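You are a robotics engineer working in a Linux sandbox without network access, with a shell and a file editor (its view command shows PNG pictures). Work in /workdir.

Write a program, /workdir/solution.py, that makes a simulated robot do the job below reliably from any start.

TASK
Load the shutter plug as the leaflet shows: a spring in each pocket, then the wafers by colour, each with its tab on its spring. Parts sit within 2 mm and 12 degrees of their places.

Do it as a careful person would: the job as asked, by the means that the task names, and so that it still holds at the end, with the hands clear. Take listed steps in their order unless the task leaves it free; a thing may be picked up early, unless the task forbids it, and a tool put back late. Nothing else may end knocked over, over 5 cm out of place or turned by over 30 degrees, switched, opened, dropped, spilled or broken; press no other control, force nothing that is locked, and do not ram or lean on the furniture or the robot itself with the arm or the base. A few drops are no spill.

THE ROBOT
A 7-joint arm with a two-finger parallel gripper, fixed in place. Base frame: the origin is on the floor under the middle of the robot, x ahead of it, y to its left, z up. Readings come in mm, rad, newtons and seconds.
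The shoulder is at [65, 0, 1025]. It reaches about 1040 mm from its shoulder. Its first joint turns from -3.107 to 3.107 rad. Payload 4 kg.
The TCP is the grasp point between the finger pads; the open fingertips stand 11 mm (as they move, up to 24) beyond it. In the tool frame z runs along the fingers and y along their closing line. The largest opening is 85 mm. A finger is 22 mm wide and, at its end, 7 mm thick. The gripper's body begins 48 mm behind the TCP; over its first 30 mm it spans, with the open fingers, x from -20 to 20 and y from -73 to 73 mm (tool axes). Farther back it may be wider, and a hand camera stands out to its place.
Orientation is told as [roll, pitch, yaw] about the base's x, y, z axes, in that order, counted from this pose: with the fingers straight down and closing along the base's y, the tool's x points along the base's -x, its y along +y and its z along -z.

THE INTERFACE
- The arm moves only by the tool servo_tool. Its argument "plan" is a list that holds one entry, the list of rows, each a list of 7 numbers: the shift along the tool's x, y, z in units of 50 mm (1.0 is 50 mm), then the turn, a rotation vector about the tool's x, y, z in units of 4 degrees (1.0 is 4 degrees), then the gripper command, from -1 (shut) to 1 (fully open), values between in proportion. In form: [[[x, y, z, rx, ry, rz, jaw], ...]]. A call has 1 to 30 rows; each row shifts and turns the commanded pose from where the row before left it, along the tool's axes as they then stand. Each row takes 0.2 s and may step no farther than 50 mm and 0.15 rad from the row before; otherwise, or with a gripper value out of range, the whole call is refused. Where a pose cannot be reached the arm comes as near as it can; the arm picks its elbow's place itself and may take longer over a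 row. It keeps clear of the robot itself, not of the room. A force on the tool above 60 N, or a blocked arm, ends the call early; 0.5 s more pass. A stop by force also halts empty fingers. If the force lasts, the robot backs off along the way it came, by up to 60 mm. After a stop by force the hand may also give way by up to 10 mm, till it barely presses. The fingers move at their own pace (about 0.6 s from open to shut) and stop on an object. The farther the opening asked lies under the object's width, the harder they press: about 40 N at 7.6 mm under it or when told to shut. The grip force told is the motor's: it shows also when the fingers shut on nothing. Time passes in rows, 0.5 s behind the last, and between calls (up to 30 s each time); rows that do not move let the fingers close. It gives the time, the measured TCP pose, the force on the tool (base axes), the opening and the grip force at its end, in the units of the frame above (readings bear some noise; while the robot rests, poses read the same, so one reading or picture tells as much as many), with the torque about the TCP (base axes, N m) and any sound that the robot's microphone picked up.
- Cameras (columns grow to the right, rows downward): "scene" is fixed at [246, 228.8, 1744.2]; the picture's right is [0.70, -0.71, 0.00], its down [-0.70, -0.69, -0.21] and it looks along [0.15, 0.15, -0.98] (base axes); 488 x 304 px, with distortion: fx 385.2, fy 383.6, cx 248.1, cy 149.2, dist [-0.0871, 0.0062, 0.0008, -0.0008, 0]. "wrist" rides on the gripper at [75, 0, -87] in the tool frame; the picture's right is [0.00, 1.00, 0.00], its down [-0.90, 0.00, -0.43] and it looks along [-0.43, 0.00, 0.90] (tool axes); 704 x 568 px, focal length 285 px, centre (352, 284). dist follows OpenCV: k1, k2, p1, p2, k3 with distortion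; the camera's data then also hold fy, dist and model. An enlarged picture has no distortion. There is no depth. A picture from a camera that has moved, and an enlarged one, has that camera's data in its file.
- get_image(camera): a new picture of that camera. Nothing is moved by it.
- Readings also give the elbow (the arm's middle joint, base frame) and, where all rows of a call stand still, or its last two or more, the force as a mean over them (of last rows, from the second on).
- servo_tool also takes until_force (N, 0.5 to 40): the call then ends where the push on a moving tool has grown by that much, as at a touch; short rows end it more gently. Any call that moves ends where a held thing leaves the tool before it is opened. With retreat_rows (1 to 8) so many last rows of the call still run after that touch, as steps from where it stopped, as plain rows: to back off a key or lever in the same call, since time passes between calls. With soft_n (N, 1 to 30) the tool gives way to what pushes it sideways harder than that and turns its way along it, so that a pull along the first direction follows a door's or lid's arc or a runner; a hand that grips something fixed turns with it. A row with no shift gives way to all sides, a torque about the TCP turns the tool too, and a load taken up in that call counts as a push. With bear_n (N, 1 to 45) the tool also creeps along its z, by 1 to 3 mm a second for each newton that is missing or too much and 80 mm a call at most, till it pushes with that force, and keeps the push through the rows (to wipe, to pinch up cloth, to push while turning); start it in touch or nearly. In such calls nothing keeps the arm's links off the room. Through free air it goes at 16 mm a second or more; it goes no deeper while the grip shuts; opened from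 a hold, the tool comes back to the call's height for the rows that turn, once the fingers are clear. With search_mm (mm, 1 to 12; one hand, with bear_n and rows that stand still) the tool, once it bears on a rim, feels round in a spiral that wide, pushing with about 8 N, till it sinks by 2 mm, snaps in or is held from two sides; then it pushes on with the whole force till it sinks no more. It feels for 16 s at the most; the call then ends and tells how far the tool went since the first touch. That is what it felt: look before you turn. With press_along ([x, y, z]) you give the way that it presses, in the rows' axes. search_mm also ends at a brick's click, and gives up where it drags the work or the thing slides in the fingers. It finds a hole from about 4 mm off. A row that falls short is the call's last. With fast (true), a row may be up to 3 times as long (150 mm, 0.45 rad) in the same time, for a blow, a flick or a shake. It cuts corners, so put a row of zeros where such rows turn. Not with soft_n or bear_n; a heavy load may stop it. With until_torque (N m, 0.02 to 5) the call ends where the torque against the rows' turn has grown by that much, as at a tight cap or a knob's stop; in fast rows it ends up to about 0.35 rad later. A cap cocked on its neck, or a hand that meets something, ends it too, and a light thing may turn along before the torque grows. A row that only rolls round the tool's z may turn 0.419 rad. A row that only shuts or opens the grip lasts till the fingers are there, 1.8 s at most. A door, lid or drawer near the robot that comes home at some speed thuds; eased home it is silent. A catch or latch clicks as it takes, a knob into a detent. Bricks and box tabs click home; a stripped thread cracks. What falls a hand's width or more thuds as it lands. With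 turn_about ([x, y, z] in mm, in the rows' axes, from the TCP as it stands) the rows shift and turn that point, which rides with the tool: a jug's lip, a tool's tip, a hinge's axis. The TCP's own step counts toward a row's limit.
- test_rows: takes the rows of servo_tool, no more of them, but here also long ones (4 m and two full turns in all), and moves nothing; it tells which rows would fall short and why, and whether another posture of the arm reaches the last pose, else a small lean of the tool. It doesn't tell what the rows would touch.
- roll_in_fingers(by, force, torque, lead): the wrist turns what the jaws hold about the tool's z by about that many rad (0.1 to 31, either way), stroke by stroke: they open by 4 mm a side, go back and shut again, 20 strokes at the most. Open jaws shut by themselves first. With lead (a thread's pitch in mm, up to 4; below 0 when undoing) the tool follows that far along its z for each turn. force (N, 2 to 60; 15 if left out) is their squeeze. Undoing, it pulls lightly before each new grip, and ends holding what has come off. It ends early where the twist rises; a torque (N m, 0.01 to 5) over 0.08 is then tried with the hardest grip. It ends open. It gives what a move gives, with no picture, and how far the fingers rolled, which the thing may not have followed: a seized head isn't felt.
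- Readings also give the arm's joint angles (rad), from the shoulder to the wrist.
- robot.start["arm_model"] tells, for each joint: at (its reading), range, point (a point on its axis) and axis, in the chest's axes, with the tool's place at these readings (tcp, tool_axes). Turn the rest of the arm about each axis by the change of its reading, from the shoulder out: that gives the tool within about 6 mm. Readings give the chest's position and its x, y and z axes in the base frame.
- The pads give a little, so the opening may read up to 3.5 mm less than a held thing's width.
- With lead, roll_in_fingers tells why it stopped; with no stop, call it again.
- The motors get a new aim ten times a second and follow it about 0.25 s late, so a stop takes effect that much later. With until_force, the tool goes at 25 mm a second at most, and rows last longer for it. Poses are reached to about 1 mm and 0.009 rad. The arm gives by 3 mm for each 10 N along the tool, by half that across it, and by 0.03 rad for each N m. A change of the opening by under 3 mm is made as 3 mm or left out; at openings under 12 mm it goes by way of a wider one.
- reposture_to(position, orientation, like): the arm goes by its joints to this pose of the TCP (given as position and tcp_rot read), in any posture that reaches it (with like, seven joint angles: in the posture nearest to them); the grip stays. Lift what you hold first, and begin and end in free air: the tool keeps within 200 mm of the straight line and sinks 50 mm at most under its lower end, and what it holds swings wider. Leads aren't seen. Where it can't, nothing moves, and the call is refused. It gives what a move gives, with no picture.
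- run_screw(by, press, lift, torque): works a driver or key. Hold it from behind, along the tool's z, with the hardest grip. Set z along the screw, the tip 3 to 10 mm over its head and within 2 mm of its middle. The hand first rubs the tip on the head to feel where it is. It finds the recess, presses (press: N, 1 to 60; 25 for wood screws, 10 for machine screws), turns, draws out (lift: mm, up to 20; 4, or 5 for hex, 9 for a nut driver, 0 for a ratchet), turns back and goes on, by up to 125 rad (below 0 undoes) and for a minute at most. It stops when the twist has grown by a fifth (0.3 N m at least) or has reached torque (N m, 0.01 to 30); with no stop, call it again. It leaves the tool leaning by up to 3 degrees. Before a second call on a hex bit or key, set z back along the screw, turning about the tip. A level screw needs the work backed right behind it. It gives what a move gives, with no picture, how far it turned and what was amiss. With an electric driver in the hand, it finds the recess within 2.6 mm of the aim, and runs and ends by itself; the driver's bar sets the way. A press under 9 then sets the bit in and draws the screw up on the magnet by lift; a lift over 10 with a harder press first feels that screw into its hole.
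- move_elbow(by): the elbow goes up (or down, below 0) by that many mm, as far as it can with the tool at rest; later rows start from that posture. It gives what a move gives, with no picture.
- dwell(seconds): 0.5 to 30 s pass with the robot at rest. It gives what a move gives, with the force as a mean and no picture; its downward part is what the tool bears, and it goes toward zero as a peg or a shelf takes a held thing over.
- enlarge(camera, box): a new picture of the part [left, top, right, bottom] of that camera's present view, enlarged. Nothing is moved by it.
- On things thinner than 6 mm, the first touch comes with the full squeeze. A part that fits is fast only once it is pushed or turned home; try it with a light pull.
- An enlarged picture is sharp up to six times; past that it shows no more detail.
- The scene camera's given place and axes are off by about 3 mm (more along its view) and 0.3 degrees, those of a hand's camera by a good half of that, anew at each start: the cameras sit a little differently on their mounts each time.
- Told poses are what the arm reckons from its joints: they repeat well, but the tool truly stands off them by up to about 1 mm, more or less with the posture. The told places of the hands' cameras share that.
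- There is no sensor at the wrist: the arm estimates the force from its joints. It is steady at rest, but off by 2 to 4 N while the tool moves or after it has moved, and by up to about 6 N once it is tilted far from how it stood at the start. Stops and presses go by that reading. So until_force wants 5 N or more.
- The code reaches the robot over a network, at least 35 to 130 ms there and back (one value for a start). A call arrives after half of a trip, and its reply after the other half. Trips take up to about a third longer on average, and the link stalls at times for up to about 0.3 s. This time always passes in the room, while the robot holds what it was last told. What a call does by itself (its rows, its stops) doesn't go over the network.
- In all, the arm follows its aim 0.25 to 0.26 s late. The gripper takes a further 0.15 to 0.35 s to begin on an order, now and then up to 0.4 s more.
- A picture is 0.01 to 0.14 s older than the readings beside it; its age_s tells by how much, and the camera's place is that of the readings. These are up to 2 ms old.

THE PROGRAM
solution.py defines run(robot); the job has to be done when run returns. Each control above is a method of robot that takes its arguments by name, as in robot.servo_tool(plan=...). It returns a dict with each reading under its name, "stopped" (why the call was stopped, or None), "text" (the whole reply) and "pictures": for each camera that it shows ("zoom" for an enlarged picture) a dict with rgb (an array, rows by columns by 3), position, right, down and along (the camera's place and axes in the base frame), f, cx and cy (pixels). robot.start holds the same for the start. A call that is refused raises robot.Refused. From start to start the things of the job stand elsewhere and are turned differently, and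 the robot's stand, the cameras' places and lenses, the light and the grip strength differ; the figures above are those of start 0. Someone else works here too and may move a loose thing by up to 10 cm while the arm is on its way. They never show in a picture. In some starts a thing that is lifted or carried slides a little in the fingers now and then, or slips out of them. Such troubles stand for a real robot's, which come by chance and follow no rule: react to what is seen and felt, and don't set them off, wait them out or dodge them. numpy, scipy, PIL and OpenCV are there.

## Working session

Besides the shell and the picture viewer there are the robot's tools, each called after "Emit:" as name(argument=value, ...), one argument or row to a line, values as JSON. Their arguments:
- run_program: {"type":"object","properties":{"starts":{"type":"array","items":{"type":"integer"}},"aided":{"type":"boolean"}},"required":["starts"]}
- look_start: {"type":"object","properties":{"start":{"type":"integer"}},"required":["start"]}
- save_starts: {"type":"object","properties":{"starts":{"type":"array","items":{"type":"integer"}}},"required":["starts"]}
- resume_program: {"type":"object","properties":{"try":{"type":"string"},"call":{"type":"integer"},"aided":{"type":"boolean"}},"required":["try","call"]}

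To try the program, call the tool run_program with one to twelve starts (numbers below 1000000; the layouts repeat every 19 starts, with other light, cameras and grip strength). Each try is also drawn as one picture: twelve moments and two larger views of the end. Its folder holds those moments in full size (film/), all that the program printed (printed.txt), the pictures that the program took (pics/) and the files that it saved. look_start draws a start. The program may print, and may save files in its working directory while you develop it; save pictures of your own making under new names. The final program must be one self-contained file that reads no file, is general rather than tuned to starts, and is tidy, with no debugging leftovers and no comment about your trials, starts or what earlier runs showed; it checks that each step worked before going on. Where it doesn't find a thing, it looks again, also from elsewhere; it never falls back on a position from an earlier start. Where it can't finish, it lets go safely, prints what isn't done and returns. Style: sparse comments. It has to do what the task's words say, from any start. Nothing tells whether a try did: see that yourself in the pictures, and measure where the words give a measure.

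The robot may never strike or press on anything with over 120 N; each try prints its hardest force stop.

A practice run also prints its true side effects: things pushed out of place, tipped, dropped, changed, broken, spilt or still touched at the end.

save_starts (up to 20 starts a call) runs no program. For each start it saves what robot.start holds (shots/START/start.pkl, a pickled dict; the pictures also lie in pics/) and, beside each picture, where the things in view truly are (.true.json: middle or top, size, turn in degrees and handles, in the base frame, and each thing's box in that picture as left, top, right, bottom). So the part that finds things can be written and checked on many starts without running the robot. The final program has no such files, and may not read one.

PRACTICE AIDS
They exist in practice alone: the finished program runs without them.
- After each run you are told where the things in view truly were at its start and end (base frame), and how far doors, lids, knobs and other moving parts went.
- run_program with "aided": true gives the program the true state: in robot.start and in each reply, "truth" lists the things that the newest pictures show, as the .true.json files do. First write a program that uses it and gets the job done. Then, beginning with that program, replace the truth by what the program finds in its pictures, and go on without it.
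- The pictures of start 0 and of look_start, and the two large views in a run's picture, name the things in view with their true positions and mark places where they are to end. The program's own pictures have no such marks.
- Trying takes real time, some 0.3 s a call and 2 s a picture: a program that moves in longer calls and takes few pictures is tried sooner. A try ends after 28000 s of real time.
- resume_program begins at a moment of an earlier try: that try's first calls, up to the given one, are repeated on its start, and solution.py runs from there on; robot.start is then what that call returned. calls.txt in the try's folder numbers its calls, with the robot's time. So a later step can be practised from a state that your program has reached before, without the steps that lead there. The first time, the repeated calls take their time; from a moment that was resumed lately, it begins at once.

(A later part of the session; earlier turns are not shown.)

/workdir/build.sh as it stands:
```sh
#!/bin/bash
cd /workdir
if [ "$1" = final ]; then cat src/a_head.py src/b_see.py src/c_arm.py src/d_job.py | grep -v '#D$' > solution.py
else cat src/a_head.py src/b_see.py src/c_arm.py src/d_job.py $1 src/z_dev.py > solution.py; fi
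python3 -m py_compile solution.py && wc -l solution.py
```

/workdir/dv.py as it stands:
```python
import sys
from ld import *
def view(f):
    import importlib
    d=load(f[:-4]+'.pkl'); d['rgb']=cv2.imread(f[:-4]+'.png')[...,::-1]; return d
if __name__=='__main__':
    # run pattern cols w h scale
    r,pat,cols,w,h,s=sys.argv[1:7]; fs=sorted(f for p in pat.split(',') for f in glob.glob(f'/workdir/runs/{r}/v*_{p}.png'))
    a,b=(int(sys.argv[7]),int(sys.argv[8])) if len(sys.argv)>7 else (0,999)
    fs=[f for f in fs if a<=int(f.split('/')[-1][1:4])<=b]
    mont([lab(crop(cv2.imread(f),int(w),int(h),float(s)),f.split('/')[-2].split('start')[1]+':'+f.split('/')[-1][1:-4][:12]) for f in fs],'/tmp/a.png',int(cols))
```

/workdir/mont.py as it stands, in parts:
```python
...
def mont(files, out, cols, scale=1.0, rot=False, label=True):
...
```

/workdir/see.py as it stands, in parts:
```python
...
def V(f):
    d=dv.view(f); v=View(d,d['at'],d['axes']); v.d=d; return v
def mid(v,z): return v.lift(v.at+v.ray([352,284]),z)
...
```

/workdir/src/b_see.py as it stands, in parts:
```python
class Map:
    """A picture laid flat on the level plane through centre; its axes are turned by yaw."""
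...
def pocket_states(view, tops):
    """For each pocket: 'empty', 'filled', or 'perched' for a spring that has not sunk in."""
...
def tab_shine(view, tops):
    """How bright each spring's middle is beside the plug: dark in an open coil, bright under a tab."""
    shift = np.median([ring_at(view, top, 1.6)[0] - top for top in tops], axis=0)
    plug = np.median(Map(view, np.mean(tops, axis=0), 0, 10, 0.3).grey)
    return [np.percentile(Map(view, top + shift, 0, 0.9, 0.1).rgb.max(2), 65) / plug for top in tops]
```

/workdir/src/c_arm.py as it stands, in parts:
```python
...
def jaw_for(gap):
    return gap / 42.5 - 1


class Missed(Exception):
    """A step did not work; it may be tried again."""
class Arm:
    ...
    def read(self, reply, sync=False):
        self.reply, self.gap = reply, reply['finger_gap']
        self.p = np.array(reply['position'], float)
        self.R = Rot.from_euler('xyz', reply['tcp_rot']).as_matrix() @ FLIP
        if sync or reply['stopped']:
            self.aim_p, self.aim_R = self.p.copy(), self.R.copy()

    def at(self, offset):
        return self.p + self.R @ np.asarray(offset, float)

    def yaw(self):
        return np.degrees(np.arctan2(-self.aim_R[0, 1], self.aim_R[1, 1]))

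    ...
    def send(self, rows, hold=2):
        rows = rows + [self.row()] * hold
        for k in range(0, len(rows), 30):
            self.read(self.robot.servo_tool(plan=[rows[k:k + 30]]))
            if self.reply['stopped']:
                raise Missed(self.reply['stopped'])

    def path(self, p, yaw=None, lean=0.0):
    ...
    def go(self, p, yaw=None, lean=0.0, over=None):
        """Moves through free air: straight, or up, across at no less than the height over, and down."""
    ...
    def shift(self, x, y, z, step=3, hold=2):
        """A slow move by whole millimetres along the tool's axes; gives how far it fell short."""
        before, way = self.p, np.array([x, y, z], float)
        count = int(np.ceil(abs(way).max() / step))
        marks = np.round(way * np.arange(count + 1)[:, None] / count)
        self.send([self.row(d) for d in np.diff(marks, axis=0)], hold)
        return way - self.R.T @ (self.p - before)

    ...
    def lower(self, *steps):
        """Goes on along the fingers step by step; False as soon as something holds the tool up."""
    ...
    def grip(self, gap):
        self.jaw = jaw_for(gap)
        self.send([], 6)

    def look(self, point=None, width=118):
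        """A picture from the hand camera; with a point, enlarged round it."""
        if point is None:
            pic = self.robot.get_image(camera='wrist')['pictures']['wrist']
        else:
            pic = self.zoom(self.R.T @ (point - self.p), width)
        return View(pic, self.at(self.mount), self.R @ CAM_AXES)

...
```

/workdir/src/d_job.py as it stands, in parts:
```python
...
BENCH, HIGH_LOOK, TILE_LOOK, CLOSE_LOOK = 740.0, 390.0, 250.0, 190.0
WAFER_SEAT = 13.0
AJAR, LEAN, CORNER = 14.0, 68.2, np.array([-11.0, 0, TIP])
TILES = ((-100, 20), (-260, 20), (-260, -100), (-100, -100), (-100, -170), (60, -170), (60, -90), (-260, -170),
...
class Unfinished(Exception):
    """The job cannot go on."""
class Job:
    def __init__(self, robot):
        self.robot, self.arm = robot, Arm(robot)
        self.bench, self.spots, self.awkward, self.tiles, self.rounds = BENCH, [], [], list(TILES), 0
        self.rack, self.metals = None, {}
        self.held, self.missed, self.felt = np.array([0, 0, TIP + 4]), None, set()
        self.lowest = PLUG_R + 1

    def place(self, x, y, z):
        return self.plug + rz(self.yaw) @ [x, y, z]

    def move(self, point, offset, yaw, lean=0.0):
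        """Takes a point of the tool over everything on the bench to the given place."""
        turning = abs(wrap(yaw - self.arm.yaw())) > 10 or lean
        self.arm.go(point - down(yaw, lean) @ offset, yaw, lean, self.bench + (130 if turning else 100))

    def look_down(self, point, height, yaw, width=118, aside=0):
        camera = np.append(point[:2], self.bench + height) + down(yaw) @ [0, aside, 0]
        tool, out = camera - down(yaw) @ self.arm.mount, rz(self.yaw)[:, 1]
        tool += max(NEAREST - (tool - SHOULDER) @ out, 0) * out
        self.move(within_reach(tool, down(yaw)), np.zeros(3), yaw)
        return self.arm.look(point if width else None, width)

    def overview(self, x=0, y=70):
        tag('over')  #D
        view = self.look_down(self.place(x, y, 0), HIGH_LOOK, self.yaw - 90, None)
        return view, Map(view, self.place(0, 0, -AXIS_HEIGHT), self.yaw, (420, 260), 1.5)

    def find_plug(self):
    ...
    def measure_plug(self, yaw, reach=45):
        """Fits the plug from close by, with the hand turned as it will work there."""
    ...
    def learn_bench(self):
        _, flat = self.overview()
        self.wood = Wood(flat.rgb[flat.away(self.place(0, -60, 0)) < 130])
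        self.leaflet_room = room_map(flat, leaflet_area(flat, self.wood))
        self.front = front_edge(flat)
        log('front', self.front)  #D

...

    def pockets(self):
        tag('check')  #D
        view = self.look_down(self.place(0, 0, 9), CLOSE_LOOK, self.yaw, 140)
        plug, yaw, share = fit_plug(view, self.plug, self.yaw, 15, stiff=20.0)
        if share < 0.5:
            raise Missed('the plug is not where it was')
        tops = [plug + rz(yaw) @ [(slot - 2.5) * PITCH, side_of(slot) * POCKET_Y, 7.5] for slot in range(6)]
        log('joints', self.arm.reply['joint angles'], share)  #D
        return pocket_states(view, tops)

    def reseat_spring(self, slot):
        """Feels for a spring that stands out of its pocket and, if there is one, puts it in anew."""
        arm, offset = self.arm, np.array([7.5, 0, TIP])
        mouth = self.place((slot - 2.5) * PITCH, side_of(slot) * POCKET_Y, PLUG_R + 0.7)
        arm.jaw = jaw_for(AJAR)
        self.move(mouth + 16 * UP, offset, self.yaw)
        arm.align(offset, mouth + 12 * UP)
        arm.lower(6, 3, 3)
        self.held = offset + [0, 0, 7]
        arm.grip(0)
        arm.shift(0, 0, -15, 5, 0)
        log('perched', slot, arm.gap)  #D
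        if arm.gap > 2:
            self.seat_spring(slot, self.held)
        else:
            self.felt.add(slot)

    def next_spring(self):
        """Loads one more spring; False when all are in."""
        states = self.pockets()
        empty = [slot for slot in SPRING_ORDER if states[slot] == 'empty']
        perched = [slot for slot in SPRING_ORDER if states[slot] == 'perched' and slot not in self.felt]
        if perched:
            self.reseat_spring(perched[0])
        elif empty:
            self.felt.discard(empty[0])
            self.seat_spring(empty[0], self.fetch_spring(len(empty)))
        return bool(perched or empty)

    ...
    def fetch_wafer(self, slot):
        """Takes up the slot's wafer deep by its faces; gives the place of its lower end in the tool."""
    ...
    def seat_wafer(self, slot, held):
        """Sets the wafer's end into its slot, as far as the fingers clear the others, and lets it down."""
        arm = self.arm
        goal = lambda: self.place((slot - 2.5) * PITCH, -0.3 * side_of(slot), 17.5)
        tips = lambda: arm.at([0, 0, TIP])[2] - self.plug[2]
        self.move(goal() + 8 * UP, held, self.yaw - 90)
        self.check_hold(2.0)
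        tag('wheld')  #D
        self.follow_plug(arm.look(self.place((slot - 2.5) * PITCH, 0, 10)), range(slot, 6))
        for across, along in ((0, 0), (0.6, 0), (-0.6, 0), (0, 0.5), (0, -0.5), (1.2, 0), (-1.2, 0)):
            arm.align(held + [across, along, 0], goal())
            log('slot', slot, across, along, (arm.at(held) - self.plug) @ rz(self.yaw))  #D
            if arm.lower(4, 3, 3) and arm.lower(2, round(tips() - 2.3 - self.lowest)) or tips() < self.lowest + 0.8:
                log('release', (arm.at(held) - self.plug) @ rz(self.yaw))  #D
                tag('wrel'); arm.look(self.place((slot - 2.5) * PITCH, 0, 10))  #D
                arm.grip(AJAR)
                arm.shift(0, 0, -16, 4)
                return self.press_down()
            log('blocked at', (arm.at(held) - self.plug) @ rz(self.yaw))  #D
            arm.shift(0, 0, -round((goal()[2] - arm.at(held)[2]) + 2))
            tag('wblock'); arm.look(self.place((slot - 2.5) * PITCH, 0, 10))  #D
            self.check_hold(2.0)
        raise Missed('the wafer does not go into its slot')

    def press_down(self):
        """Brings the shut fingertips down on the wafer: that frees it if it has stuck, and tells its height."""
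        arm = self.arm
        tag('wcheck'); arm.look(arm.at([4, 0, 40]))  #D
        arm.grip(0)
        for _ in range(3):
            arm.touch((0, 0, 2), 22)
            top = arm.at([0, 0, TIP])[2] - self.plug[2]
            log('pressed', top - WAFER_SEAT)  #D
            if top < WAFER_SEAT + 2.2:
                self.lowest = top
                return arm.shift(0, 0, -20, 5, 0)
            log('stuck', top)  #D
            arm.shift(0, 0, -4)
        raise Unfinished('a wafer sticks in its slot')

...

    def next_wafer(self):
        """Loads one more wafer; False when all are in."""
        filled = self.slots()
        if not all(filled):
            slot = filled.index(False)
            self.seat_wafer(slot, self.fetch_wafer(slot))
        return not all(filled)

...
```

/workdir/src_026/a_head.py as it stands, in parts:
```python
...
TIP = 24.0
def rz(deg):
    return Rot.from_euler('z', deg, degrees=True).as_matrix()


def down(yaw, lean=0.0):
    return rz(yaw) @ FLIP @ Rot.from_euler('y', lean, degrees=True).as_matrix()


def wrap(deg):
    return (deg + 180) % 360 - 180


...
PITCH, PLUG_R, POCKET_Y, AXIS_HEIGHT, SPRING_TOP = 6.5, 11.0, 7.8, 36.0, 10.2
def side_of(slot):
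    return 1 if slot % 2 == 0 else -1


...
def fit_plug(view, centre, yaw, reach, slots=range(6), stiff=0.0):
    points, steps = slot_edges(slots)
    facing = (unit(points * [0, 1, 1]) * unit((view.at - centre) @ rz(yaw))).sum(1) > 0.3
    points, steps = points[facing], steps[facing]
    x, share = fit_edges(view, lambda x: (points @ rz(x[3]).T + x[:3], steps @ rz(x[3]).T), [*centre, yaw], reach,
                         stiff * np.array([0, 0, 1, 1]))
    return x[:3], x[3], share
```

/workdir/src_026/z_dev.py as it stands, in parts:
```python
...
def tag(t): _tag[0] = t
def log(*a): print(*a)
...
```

```bash
cd /workdir && for d in runs/02[4-8]_*; do [ -f $d/log.txt ] && echo "${d##*/} lifts: $(grep -cE '^held|^flat held|^corner held' $d/log.txt) wafer: $(grep -cE '^held .* (1\.[0-9]|2\.[0-9])$' $d/log.txt) left: $(grep -c 'STOP.*left the tool' $d/log.txt) nohold: $(grep -c 'MISSED the fingers do not' $d/log.txt)"; done
```

```text
024_start0 lifts: 12 wafer: 6 left: 0 nohold: 0
024_start10 lifts: 6 wafer: 0 left: 1 nohold: 0
024_start12 lifts: 6 wafer: 0 left: 0 nohold: 0
024_start2 lifts: 6 wafer: 0 left: 1 nohold: 0
024_start4 lifts: 12 wafer: 6 left: 0 nohold: 0
024_start7 lifts: 12 wafer: 6 left: 0 nohold: 0
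025_start0 lifts: 9 wafer: 0 left: 1 nohold: 0
025_start7 lifts: 1 wafer: 0 left: 0 nohold: 0
026_start10 lifts: 8 wafer: 0 left: 1 nohold: 1
026_start11 lifts: 5 wafer: 0 left: 0 nohold: 0
026_start13 lifts: 9 wafer: 3 left: 0 nohold: 0
026_start14 lifts: 8 wafer: 0 left: 0 nohold: 2
026_start16 lifts: 18 wafer: 6 left: 1 nohold: 1
026_start2 lifts: 10 wafer: 4 left: 0 nohold: 0
026_start5 lifts: 16 wafer: 6 left: 0 nohold: 0
026_start8 lifts: 14 wafer: 6 left: 0 nohold: 0
027_start1 lifts: 8 wafer: 0 left: 1 nohold: 0
027_start10 lifts: 5 wafer: 0 left: 0 nohold: 0
027_start14 lifts: 10 wafer: 0 left: 0 nohold: 0
027_start16 lifts: 5 wafer: 0 left: 0 nohold: 0
028_start1 lifts: 13 wafer: 1 left: 3 nohold: 0
028_start10 lifts: 10 wafer: 1 left: 1 nohold: 0
028_start11 lifts: 7 wafer: 1 left: 0 nohold: 0
028_start12 lifts: 7 wafer: 1 left: 0 nohold: 0
028_start13 lifts: 11 wafer: 1 left: 1 nohold: 1
028_start14 lifts: 9 wafer: 1 left: 0 nohold: 0
028_start15 lifts: 8 wafer: 2 left: 1 nohold: 0
028_start17 lifts: 8 wafer: 2 left: 1 nohold: 0
028_start2 lifts: 7 wafer: 1 left: 0 nohold: 0
028_start3 lifts: 8 wafer: 1 left: 1 nohold: 0
028_start6 lifts: 7 wafer: 1 left: 0 nohold: 0
028_start9 lifts: 8 wafer: 2 left: 0 nohold: 0
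```

```bash
cd /workdir && cat see.py; cat ld.py; cat src/x_lie.py; cat > /tmp/t.py <<'E'
from see import *
import glob,re
for d in sorted(glob.glob('runs/02[468]_start*')):
    L=open(d+'/log.txt').read() if os.path.exists(d+'/log.txt') else ''
    fits=re.findall(r'^fit \(array\(\[(.*?)\]\), (\S+),',L,re.M)
    if len(fits)<4: continue
    plug=np.array([float(x) for x in fits[-1][0].split(',')]); yaw=float(fits[-1][1])
    out=[]
    for f in sorted(glob.glob(d+'/v*_slots.png')):
        v=V(f); p,y,s=fit_plug(v,plug,yaw,90,stiff=20.0)
        sh=tab_shine(v,[p+rz(y)@[(k-2.5)*PITCH,side_of(k)*POCKET_Y,7.5] for k in range(6)])
        print(d[5:],f[-14:-10],((p-plug)@rz(yaw)).round(2),round(y-yaw,2),round(s,2),np.round(sh,2))
E
python3 -c "import os;exec(open('/tmp/t.py').read())"
```

```text
import glob, numpy as np
exec(open('/workdir/src/a_head.py').read()+open('/workdir/src/b_see.py').read())
from ld import *
import dv
def V(f):
    d=dv.view(f); v=View(d,d['at'],d['axes']); v.d=d; return v
def mid(v,z): return v.lift(v.at+v.ray([352,284]),z)
np.set_printoptions(suppress=True,precision=2,linewidth=200,legacy='1.25')
import pickle, glob, numpy as np, cv2, json
from mont import mont
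def load(f): return pickle.load(open(f,'rb'))
def bgr(f): 
    p=load(f) if isinstance(f,str) else f
    return np.ascontiguousarray(p['rgb'][...,::-1])
def lab(im,t): im=im.copy(); cv2.putText(im,str(t),(3,16),0,0.55,(0,255,255),1); return im
def crop(im,w,h,s=1,du=0,dv=0):
    H,W=im.shape[:2]; return cv2.resize(im[H//2+dv-h//2:H//2+dv+h//2,W//2+du-w//2:W//2+du+w//2],None,fx=s,fy=s,interpolation=cv2.INTER_CUBIC)
def runs(*n): return sorted([d for k in n for d in glob.glob(f'/workdir/runs/{k:03d}_start*')],key=lambda d:int(d.split('start')[-1]))

def work(self):
    a = self.arm
    self.find_plug(); self.learn_bench(); self.measure_plug(self.yaw)
    for rep in range(5):
        try:
            held = self.fetch_spring(6)
            keep = self.spots
            p, _ = self.free_place(); self.spots = []
            self.move(p + 7 * UP, held, self.yaw + 40 * rep, 40); a.grip(14); a.shift(0, 0, -20, 5)
            self.survey(p); near = sorted(self.spots, key=lambda s: np.linalg.norm(s - p)); self.spots = []
            self.set_right(near[0])
            log('RESULT', self.sight_spring(self.spots[0])[1:])
        except Missed as m:
            log('MISSED', m); tag('missed'); a.look(a.at([5, 0, 35]), 200); a.grip(14); a.shift(0, 0, -20, 5)
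        self.spots = self.spots[:1] + keep
Job.work = work
026_start13 v031 [0.01 0.43 0.14] 0.01 0.96 [0.4  0.45 0.4  0.41 0.43 0.41]
026_start13 v042 [0.12 0.38 0.03] -0.01 0.88 [1.62 0.47 0.43 0.44 0.47 0.44]
026_start13 v048 [-0.02  0.49 -0.  ] -0.0 0.87 [1.58 1.26 0.4  0.42 0.39 0.4 ]
026_start16 v113 [0.05 0.01 0.09] 0.02 0.98 [0.43 0.38 0.37 0.42 0.39 0.37]
026_start16 v124 [-0.32  0.17  0.2 ] 0.15 0.95 [1.81 0.31 0.4  0.38 0.41 0.37]
026_start16 v130 [-0.31  0.02  0.04] 0.04 0.87 [1.71 1.63 0.42 0.37 0.41 0.4 ]
026_start16 v136 [-0.18  0.26  0.05] -0.0 0.85 [1.59 1.51 1.36 0.35 0.37 0.34]
026_start16 v142 [-0.6  -0.04  0.16] -0.17 0.83 [1.56 1.42 1.32 1.12 0.37 0.34]
026_start16 v148 [-0.27 -0.16 -0.  ] -0.3 0.78 [1.53 1.47 1.3  1.26 1.51 0.34]
026_start16 v154 [-0.45  0.25  0.06] -0.22 0.76 [1.52 1.49 1.28 1.27 1.51 1.82]
026_start2 v031 [0.19 0.32 0.4 ] -0.02 0.96 [0.42 0.34 0.37 0.27 0.4  0.37]
026_start2 v042 [0.13 0.08 0.46] 0.05 0.94 [1.77 0.3  0.37 0.36 0.38 0.38]
026_start2 v048 [-0.12  0.32  0.3 ] 0.02 0.93 [1.68 1.44 0.34 0.33 0.37 0.4 ]
026_start2 v054 [ 0.15  0.15 -0.06] -0.24 0.86 [1.61 1.37 1.4  0.28 0.34 0.39]
026_start5 v048 [-0.13  0.22 -0.13] 0.01 0.93 [0.43 0.4  0.42 0.38 0.42 0.42]
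026_start5 v059 [-0.07  0.08  0.  ] 0.02 0.86 [1.63 0.41 0.42 0.38 0.42 0.4 ]
026_start5 v065 [-0.08  0.41 -0.02] 0.03 0.82 [1.6  1.38 0.42 0.37 0.42 0.41]
026_start5 v071 [0.03 0.06 0.01] 0.1 0.83 [1.49 1.28 1.32 0.33 0.37 0.37]
026_start5 v077 [0.   0.13 0.17] 0.01 0.81 [1.45 1.27 1.29 1.11 0.37 0.34]
026_start5 v083 [ 2.    1.19 -0.71] 0.0 0.16 [1.01 0.99 1.01 1.02 1.02 1.12]
026_start5 v089 [ 8.05 -1.2   2.72] -0.02 0.25 [1.06 0.91 1.08 0.94 1.1  0.22]
026_start8 v047 [-0.09  0.25  0.12] 0.03 0.94 [0.5  0.44 0.42 0.41 0.43 0.38]
026_start8 v058 [0.19 0.22 0.2 ] 0.1 0.88 [1.75 0.43 0.45 0.4  0.45 0.4 ]
026_start8 v064 [ 0.07  0.07 -0.1 ] 0.03 0.83 [1.67 1.55 0.43 0.39 0.41 0.41]
026_start8 v070 [ 0.14  0.03 -0.  ] 0.02 0.76 [1.55 1.43 1.35 0.37 0.4  0.36]
026_start8 v076 [-0.06  0.24 -0.09] -0.24 0.73 [1.5  1.38 1.29 1.18 0.4  0.34]
026_start8 v082 [0.18 0.24 0.03] -0.32 0.68 [1.49 1.39 1.29 1.17 1.5  0.37]
026_start8 v088 [ 0.08  0.17 -0.09] -0.22 0.62 [1.49 1.38 1.3  1.16 1.51 1.82]
028_start1 v064 [0.14 0.27 0.41] -0.02 0.99 [0.55 0.43 0.42 0.36 0.4  0.42]
028_start1 v075 [-6.33  0.18  0.34] 0.43 0.82 [1.77 0.45 0.38 0.32 0.35 0.39]
028_start10 v046 [-0.11  0.26 -0.22] 0.13 0.99 [0.42 0.45 0.39 0.38 0.39 0.39]
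028_start10 v057 [-3.63  0.22  0.  ] -0.01 0.9 [1.75 0.42 0.38 0.4  0.35 0.46]
028_start11 v042 [0.02 0.27 0.04] -0.02 0.96 [0.5  0.53 0.45 0.41 0.47 0.52]
028_start11 v053 [-2.78  0.29  0.18] -0.0 0.86 [1.5  0.59 0.43 0.39 0.46 0.47]
028_start12 v032 [ 0.05  0.48 -0.32] 0.03 0.84 [0.43 0.37 0.37 0.34 0.4  0.45]
028_start12 v043 [-6.16  0.03 -0.28] 0.09 0.84 [1.62 0.44 0.37 0.35 0.38 0.37]
028_start13 v051 [ 0.23  0.27 -0.09] 0.0 0.99 [0.38 0.42 0.43 0.4  0.4  0.52]
028_start13 v062 [-1.8   0.16 -0.01] 0.35 0.86 [1.62 0.42 0.39 0.4  0.41 0.46]
028_start14 v039 [ 0.05  0.57 -0.13] 0.02 0.98 [0.44 0.52 0.36 0.42 0.41 0.45]
028_start14 v050 [-5.88  0.36 -0.06] 0.71 0.76 [1.72 0.44 0.43 0.38 0.39 0.35]
028_start15 v031 [-0.17  0.29 -0.12] 0.0 0.95 [0.49 0.36 0.35 0.36 0.39 0.39]
028_start15 v040 [-0.13  0.34 -0.12] -0.02 0.96 [0.47 0.32 0.36 0.38 0.42 0.46]
028_start15 v051 [-2.24  0.26  0.01] -0.03 0.74 [1.79 0.35 0.35 0.34 0.36 0.37]
028_start17 v031 [ 0.02  0.55 -0.2 ] -0.04 0.96 [0.46 0.37 0.39 0.4  0.39 0.44]
028_start17 v040 [-0.14  0.38 -0.05] -0.0 0.95 [0.52 0.39 0.38 0.42 0.4  0.46]
028_start17 v052 [-3.71  0.18  0.03] -0.34 0.86 [1.67 0.44 0.39 0.36 0.39 0.41]
028_start2 v031 [-0.22  0.49  0.38] 0.07 0.96 [0.47 0.32 0.35 0.33 0.37 0.42]
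028_start2 v042 [-7.54  0.35  0.12] -0.34 0.89 [1.73 0.37 0.37 0.3  0.36 0.37]
028_start3 v035 [-0.11  0.34 -0.04] 0.05 0.99 [0.44 0.36 0.45 0.36 0.43 0.37]
028_start3 v046 [-7.15  0.42  0.15] 0.14 0.93 [1.71 0.36 0.44 0.35 0.41 0.43]
028_start6 v030 [-0.08  0.65 -0.01] -0.06 0.95 [0.5  0.43 0.39 0.4  0.41 0.49]
028_start6 v042 [-5.26  0.43 -0.01] 0.37 0.83 [1.64 0.47 0.54 0.38 0.4  0.41]
028_start9 v030 [0.26 0.7  0.28] -0.01 0.99 [0.4  0.41 0.36 0.4  0.38 0.48]
028_start9 v041 [0.07 0.29 0.26] -0.0 0.86 [1.72 0.38 0.39 0.35 0.37 0.47]
028_start9 v047 [-3.25  0.37  0.35] 0.06 0.85 [1.59 1.49 0.35 0.35 0.35 0.39]
```

```bash
cd /workdir && python3 - <<'E'
import re
s=open('src/d_job.py').read()
s=s.replace("""        self.lowest = PLUG_R + 1
""","")
s=s.replace("""WAFER_SEAT = 13.0
""","""WAFER_SEAT = 13.0
""")
s=s.replace("""            if arm.lower(4, 3, 3) and arm.lower(2, round(tips() - 2.3 - self.lowest)) or tips() < self.lowest + 0.8:
""","""            if arm.lower(4, 3, 3) and arm.lower(round(tips() - WAFER_SEAT - 1.5)):
""")
s=s.replace("""        tips = lambda: arm.at([0, 0, TIP])[2] - self.plug[2]
""","")
s=s.replace("round(tips() - WAFER_SEAT - 1.5)","round(self.tips_over_seat() - 1.5)")
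a=s.index("    def press_down(self):"); b=s.index("    def next_wafer(self):")
s=s[:a]+'''    def tips_over_seat(self):
        return self.arm.at([0, 0, TIP])[2] - self.plug[2] - WAFER_SEAT

    def press_down(self):
        """Brings the shut fingertips down to where a seated wafer's top is, in case it has stuck on its way."""
        arm = self.arm
        tag('wcheck'); arm.look(arm.at([4, 0, 40]))  #D
        arm.grip(0)
        for _ in range(3):
            way = round(self.tips_over_seat() - 0.3)
            if way < 1 or arm.lower(*[3] * (way // 3), *[1] * (way % 3)):
                break
            log('stuck', self.tips_over_seat())  #D
            arm.shift(0, 0, -3)
        log('pressed', self.tips_over_seat())  #D
        stuck = self.tips_over_seat() > 1.6
        arm.shift(0, 0, -20, 5, 0)
        if stuck:
            raise Unfinished('a wafer sticks in its slot')

    def slots(self):
        """For each slot, whether a wafer's tab lies on its spring."""
        tag('slots')  #D
        shine = tab_shine(*self.inspect(self.yaw - 90))
        log('tabs', np.array(shine))  #D
        return [value > 0.8 for value in shine]

'''+s[b:]
a=s.index("    def pockets(self):"); b=s.index("    def reseat_spring(")
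s=s[:a]+'''    def inspect(self, yaw):
        """Looks straight down on the plug; gives the picture and the places of the springs' tops."""
        self.arm.jaw = jaw_for(AJAR)
        for _ in range(2):
            view = self.look_down(self.place(0, 0, 9), CLOSE_LOOK, yaw, 140)
            for slid in (0, -3, 3, -6, 6):
                plug, turn, share = fit_plug(view, self.place(slid, 0, 0), self.yaw, 12, stiff=20.0)
                if share > 0.5:
                    slid = (plug - self.plug) @ rz(self.yaw)[:, 0]
                    log('slid', slid, share)  #D
                    self.plug = self.place(slid * (abs(slid) > 0.7), 0, 0)
                    return view, [plug + rz(turn) @ [(slot - 2.5) * PITCH, side_of(slot) * POCKET_Y, 7.5]
                                  for slot in range(6)]
            self.find_plug()
            self.measure_plug(yaw)
        raise Missed('the plug is not seen clearly')

'''+s[b:]
s=s.replace("""        states = self.pockets()
""","""        tag('check')  #D
        states = pocket_states(*self.inspect(self.yaw))
""")
s=s.replace("""        turning = abs(wrap(yaw - self.arm.yaw())) > 10 or lean
        self.arm.go(point - down(yaw, lean) @ offset, yaw, lean, self.bench + (130 if turning else 100))
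""","""        leaning = lean or self.arm.R[2, 2] > -0.99
        self.arm.go(point - down(yaw, lean) @ offset, yaw, lean, self.bench + (130 if leaning else 100))
""")
open('src/d_job.py','w').write(s)
E
cat > src/x_drop.py <<'E'

def work(self):
    a = self.arm
    self.find_plug(); self.learn_bench(); self.measure_plug(self.yaw - 90)
    rng = np.random.default_rng(int(abs(self.plug[0] * 10)))
    for slot in range(6):
        try:
            held = self.fetch_wafer(slot)
            rack = self.rack[0]
            spot = [self.place(-60, -80, 0), self.place(45, 22, 0), rack + [0, 0, 0], self.place(10, -70, 0), self.place(80, -90, 0), self.place(0, 0, 0)][slot]
            spot = np.append(spot[:2] + rng.uniform(-5, 5, 2), self.bench + 66)
            self.move(spot, held, self.yaw - 90 + rng.uniform(-60, 60)); a.grip(14); a.send([], 4)
            log('DROPPED', spot, (spot - self.plug) @ rz(self.yaw))
            spot[2] = self.bench
            tag('tile'); self.look_down(spot, TILE_LOOK, self.yaw - 90, 264)
            tag('sight'); self.look_down(spot, CLOSE_LOOK, self.yaw - 90, 200)
        except Missed as m:
            log('MISSED', m); tag('missed'); a.look(a.at([5, 0, 35]), 200); a.grip(14); a.shift(0, 0, -20, 5); self.rack, self.metals = None, {}
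    self.overview()
    for x, y in ((-80, -60), (80, -60), (80, 40), (200, 0)):
        tag('tile'); self.look_down(self.place(x, y, -36), TILE_LOOK, self.yaw - 90, 264)
Job.work = work
E
./build.sh src/x_drop.py
```

```text
1227 solution.py
```

Emit:
run_program(
  starts=[0,4,7,12,16,18],
)

```text
start 0: the program ran to its end; ended at 224 s after 146 calls; force stops 0; side effects: none; picture: runs/029_start0/film.png
truly, at the start (base frame, mm): 
truly, at the end (base frame, mm): copper wafer middle [445.0, 311.0, 741.0], turned -66.0 degrees; brass wafer middle [456.0, 426.0, 782.0], turned 136.0 degrees; steel wafer middle [402.0, 367.0, 741.0], turned -112.0 degrees; wafer spring middle [333.0, 544.0, 746.0], turned -178.0 degrees; steel wafer middle [607.0, 240.0, 760.0], turned -35.0 degrees; wafer spring middle [443.0, 518.0, 746.0], turned -73.0 degrees; copper wafer middle [361.0, 414.0, 751.0], turned -52.0 degrees; wafer spring middle [412.0, 499.0, 746.0], turned 137.0 degrees; brass wafer middle [505.0, 411.0, 752.0], turned -90.0 degrees; wafer holder middle [608.0, 243.0, 749.0], turned -56.0 degrees; shutter plug middle [460.0, 424.0, 776.0], turned -45.0 degrees; leaflet middle [679.0, 510.0, 873.0], turned -48.0 degrees

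start 4: the program ran to its end; ended at 216 s after 143 calls; force stops 0; side effects: none; picture: runs/029_start4/film.png
truly, at the start (base frame, mm): spring holder middle [305.0, 450.0, 750.0], turned -47.0 degrees; shutter plug middle [460.0, 354.0, 776.0], turned -45.0 degrees
truly, at the end (base frame, mm): copper wafer middle [488.0, 154.0, 763.0], turned -43.0 degrees; brass wafer middle [406.0, 231.0, 763.0], turned -43.0 degrees; steel wafer middle [427.0, 296.0, 741.0], turned 107.0 degrees; wafer spring middle [250.0, 409.0, 746.0], turned 146.0 degrees; steel wafer middle [440.0, 201.0, 760.0], turned -25.0 degrees; wafer spring middle [286.0, 396.0, 746.0], turned 99.0 degrees; copper wafer middle [365.0, 336.0, 741.0], turned 20.0 degrees; brass wafer middle [427.0, 356.0, 758.0], turned 172.0 degrees; wafer holder middle [436.0, 200.0, 749.0], turned -43.0 degrees; shutter plug middle [460.0, 354.0, 776.0], turned -45.0 degrees; leaflet middle [559.0, 499.0, 873.0], turned -59.0 degrees

start 7: the program ran to its end; ended at 232 s after 148 calls; force stops 0; side effects: none; picture: runs/029_start7/film.png
truly, at the start (base frame, mm): copper wafer middle [476.0, 252.0, 763.0], turned -48.0 degrees; brass wafer middle [401.0, 335.0, 763.0], turned -48.0 degrees; steel wafer middle [438.0, 293.0, 763.0], turned -48.0 degrees; steel wafer middle [420.0, 314.0, 763.0], turned -48.0 degrees; copper wafer middle [457.0, 272.0, 763.0], turned -48.0 degrees; brass wafer middle [382.0, 356.0, 763.0], turned -48.0 degrees; spring holder middle [354.0, 559.0, 750.0], turned -45.0 degrees
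truly, at the end (base frame, mm): copper wafer middle [490.0, 343.0, 751.0], turned -19.0 degrees; wafer spring middle [269.0, 526.0, 746.0], turned 118.0 degrees; brass wafer middle [556.0, 463.0, 741.0], turned -27.0 degrees; wafer spring middle [310.0, 523.0, 746.0], turned 176.0 degrees; steel wafer middle [452.0, 401.0, 751.0], turned 134.0 degrees; steel wafer middle [424.0, 292.0, 760.0], turned 11.0 degrees; wafer spring middle [399.0, 481.0, 746.0], turned 135.0 degrees; copper wafer middle [397.0, 447.0, 751.0], turned -70.0 degrees; brass wafer middle [543.0, 402.0, 741.0], turned -48.0 degrees; wafer holder middle [430.0, 300.0, 749.0], turned -48.0 degrees; leaflet middle [669.0, 514.0, 873.0], turned -38.0 degrees; shutter plug middle [495.0, 460.0, 776.0], turned -45.0 degrees

start 12: the program ran to its end; ended at 217 s after 143 calls; force stops 0; side effects: none; picture: runs/029_start12/film.png
truly, at the start (base frame, mm): spring holder middle [389.0, 453.0, 750.0], turned -45.0 degrees; shutter plug middle [530.0, 354.0, 776.0], turned -45.0 degrees
truly, at the end (base frame, mm): copper wafer middle [530.0, 226.0, 741.0], turned 23.0 degrees; brass wafer middle [555.0, 387.0, 745.0], turned -135.0 degrees; wafer spring middle [409.0, 482.0, 746.0], turned -172.0 degrees; steel wafer middle [479.0, 302.0, 741.0], turned -122.0 degrees; wafer spring middle [298.0, 436.0, 746.0], turned -130.0 degrees; steel wafer middle [606.0, 166.0, 760.0], turned -104.0 degrees; wafer spring middle [381.0, 412.0, 746.0], turned -119.0 degrees; copper wafer middle [435.0, 338.0, 751.0], turned -10.0 degrees; brass wafer middle [580.0, 309.0, 741.0], turned 116.0 degrees; wafer holder middle [606.0, 159.0, 749.0], turned -28.0 degrees;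 shutter plug middle [530.0, 354.0, 776.0], turned -45.0 degrees; leaflet middle [602.0, 571.0, 873.0], turned -47.0 degrees; spring holder middle [389.0, 453.0, 750.0], turned -45.0 degrees

start 16: the program ran to its end; ended at 243 s after 155 calls; force stops 0; side effects: none; picture: runs/029_start16/film.png
truly, at the start (base frame, mm): wafer spring middle [291.0, 619.0, 746.0], turned 119.0 degrees; copper wafer middle [715.0, 322.0, 763.0], turned -43.0 degrees; wafer spring middle [268.0, 589.0, 746.0], turned 127.0 degrees; brass wafer middle [634.0, 398.0, 763.0], turned -43.0 degrees; steel wafer middle [674.0, 360.0, 763.0], turned -43.0 degrees; steel wafer middle [654.0, 379.0, 763.0], turned -43.0 degrees; copper wafer middle [695.0, 341.0, 763.0], turned -43.0 degrees; brass wafer middle [613.0, 417.0, 763.0], turned -43.0 degrees; shutter plug middle [460.0, 424.0, 776.0], turned -45.0 degrees; spring holder middle [309.0, 372.0, 750.0], turned -41.0 degrees; wafer holder middle [663.0, 369.0, 749.0], turned -43.0 degrees; leaflet middle [543.0, 692.0, 873.0], turned -43.0 degrees
truly, at the end (base frame, mm): copper wafer middle [450.0, 299.0, 751.0], turned -98.0 degrees; brass wafer middle [397.0, 389.0, 741.0], turned 53.0 degrees; steel wafer middle [470.0, 350.0, 741.0], turned 73.0 degrees; wafer spring middle [380.0, 540.0, 746.0], turned -70.0 degrees; wafer spring middle [413.0, 518.0, 746.0], turned -102.0 degrees; copper wafer middle [355.0, 418.0, 741.0], turned -145.0 degrees; wafer spring middle [425.0, 492.0, 742.0], turned -137.0 degrees; brass wafer middle [501.0, 391.0, 757.0], turned 162.0 degrees; wafer holder middle [665.0, 367.0, 749.0], turned -43.0 degrees; shutter plug middle [460.0, 424.0, 776.0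], turned -45.0 degrees; spring holder middle [309.0, 372.0, 750.0], turned -41.0 degrees

start 18: the program ran to its end; ended at 213 s after 150 calls; force stops 0; side effects: none; picture: runs/029_start18/film.png
truly, at the start (base frame, mm): brass wafer middle [470.0, 327.0, 763.0], turned -28.0 degrees; steel wafer middle [519.0, 301.0, 763.0], turned -28.0 degrees; steel wafer middle [495.0, 314.0, 763.0], turned -28.0 degrees; copper wafer middle [544.0, 287.0, 763.0], turned -28.0 degrees; brass wafer middle [445.0, 340.0, 763.0], turned -28.0 degrees; wafer holder middle [506.0, 306.0, 749.0], turned -28.0 degrees
truly, at the end (base frame, mm): copper wafer middle [456.0, 370.0, 741.0], turned -47.0 degrees; brass wafer middle [456.0, 435.0, 741.0], turned -132.0 degrees; wafer spring middle [294.0, 573.0, 746.0], turned 73.0 degrees; wafer spring middle [334.0, 612.0, 746.0], turned -63.0 degrees; steel wafer middle [511.0, 310.0, 760.0], turned 10.0 degrees; wafer spring middle [402.0, 617.0, 746.0], turned 128.0 degrees; copper wafer middle [362.0, 465.0, 741.0], turned 1.0 degrees; brass wafer middle [524.0, 473.0, 746.0], turned -33.0 degrees; wafer holder middle [506.0, 306.0, 749.0], turned -28.0 degrees; shutter plug middle [460.0, 495.0, 776.0], turned -45.0 degrees; leaflet middle [706.0, 607.0, 873.0], turned -58.0 degrees; spring holder middle [318.0, 594.0, 750.0], turned -45.0 degrees
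```

```bash
cd /workdir && grep -hE "MISSED|Error" runs/029_*/log.txt; python3 dv.py '029_start[047]' sight 6 704 568 0.45; cp /tmp/a.png /tmp/b.png; python3 dv.py '029_start1*' sight 6 704 568 0.45
```

```text
MISSED stopped in row 18: the held thing left the tool; the commanded pose is now the measured one
MISSED no steel wafer was found
MISSED stopped in row 1: the held thing left the tool; the commanded pose is now the measured one
MISSED no copper wafer was found
```

View /tmp/b.png

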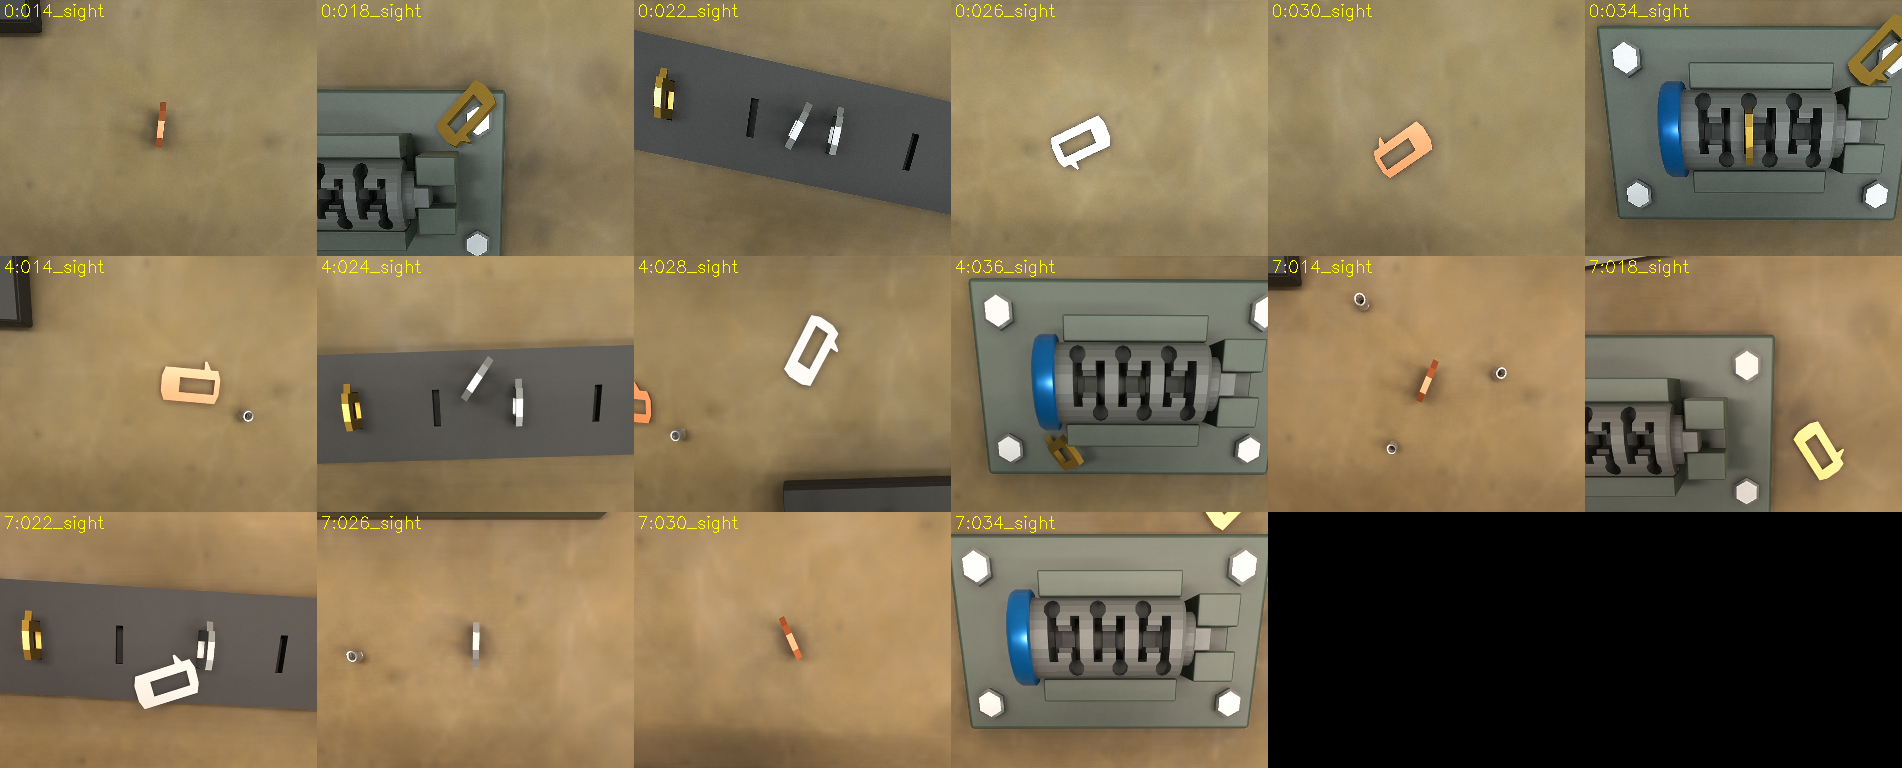

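View /tmp/a.png

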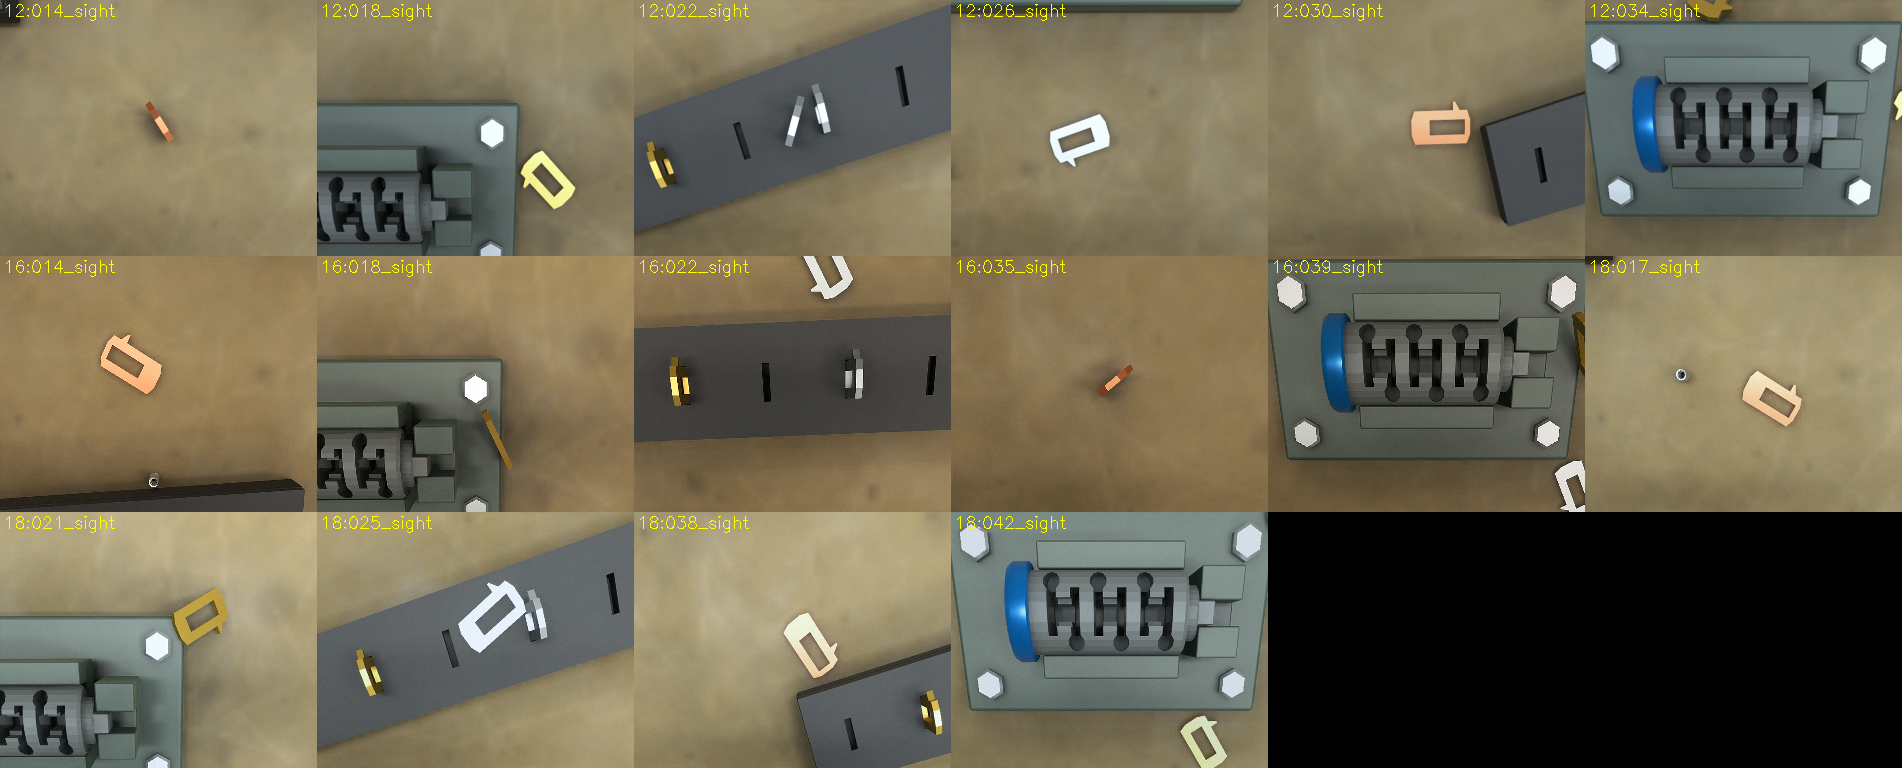

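```bash
cd /workdir && cat > /tmp/t.py <<'E'
from see import *
ims=[]
for f,z in [('029_start0/v026',742),('029_start0/v030',742),('029_start7/v018',742),('029_start12/v018',742),('029_start12/v030',742),('029_start4/v028',742)]:
    v=V(f'runs/{f}_sight.png'); c=mid(v,z); m=Map(v,c,0,50,0.1)
    b=(m.rgb.max(2)>225).astype(np.uint8); n,l,st,ce=cv2.connectedComponentsWithStats(b); k=1+st[1:,4].argmax()
    (cx,cy),(w,h),a=cv2.minAreaRect(cv2.findNonZero((l==k).astype(np.uint8)))
    # long axis by the window
    cs,hi=cv2.findContours((l==k).astype(np.uint8),cv2.RETR_CCOMP,cv2.CHAIN_APPROX_NONE)
    win=max([c_ for c_,h_ in zip(cs,hi[0]) if h_[3]>=0],key=len); (wx,wy),(ww,wh),a=cv2.minAreaRect(win)
    if ww<wh: a+=90; ww,wh=wh,ww
    m2=Map(v,m.place([wx,wy]),a,(16,10),0.05)
    b=(m2.rgb.max(2)>215).astype(np.uint8); cs,hi=cv2.findContours(b,cv2.RETR_CCOMP,cv2.CHAIN_APPROX_NONE); o=max(cs,key=len)
    P=(cv2.approxPolyDP(o,4,True)[:,0]-m2.mid)*0.05
    print(f,'window',ww*.1,wh*.1); print(P.round(1).tolist())
    ims.append(m2.rgb[...,::-1].astype(np.uint8).copy())
mont(ims,'/tmp/a.png',3)
E
python3 -c "import os;exec(open('/tmp/t.py').read())"
```

```text
029_start0/v026 window 13.637844848632813 5.49456787109375
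[[-11.2, -5.6], [-12.4, -2.6], [-12.4, 0.2], [-12.4, 2.6], [-11.2, 5.6], [3.3, 5.6], [3.4, 8.5], [4.1, 8.4], [5.7, 5.7], [8.4, 5.6], [9.6, 2.6], [9.7, 0.3], [9.6, -2.6], [8.5, -5.6]]
029_start0/v030 window 13.640440368652344 5.5002281188964846
[[7.4, -5.4], [4.8, -5.6], [2.7, -8.5], [2.2, -8.2], [2.2, -5.6], [-12.2, -5.6], [-13.4, -2.2], [-13.4, 2.5], [-12.2, 5.6], [7.3, 5.6], [8.5, 2.1], [8.5, -2.7]]
029_start7/v018 window 13.547683715820312 5.4585712432861335
[[-9.6, -5.4], [-10.7, -2.4], [-10.7, 2.2], [-9.4, 5.6], [9.8, 5.6], [10.2, 5.4], [11.2, 2.4], [11.2, -2.7], [10.0, -5.6], [-4.1, -5.6], [-4.4, -6.1], [-4.4, -8.3], [-4.9, -8.4], [-6.8, -5.6]]
029_start12/v018 window 13.751991271972656 5.593731307983399
[[-10.0, -5.4], [-11.2, -2.4], [-11.2, 2.6], [-10.0, 5.4], [4.1, 5.5], [4.5, 5.8], [4.5, 8.2], [5.0, 8.3], [6.8, 5.6], [9.6, 5.4], [10.6, 2.6], [10.6, -2.4], [9.4, -5.6]]
029_start12/v030 window 13.835525512695312 5.646250915527344
[[-7.4, -5.4], [-8.5, -2.4], [-8.5, 2.4], [-7.2, 5.4], [6.8, 5.6], [12.2, 5.3], [13.2, 2.7], [13.3, -2.6], [12.1, -5.6], [-2.1, -5.6], [-2.4, -5.9], [-2.4, -8.2], [-2.8, -8.4], [-4.6, -5.6]]
029_start4/v028 window 13.599269104003907 5.459041976928711
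[[8.5, -5.6], [5.8, -5.6], [4.0, -8.5], [3.4, -8.4], [3.4, -5.8], [3.1, -5.6], [-11.0, -5.6], [-12.2, -2.9], [-12.4, 2.7], [-11.4, 5.2], [-11.0, 5.6], [8.4, 5.6], [9.6, 2.7], [9.6, 1.3], [9.6, -2.8]]
```

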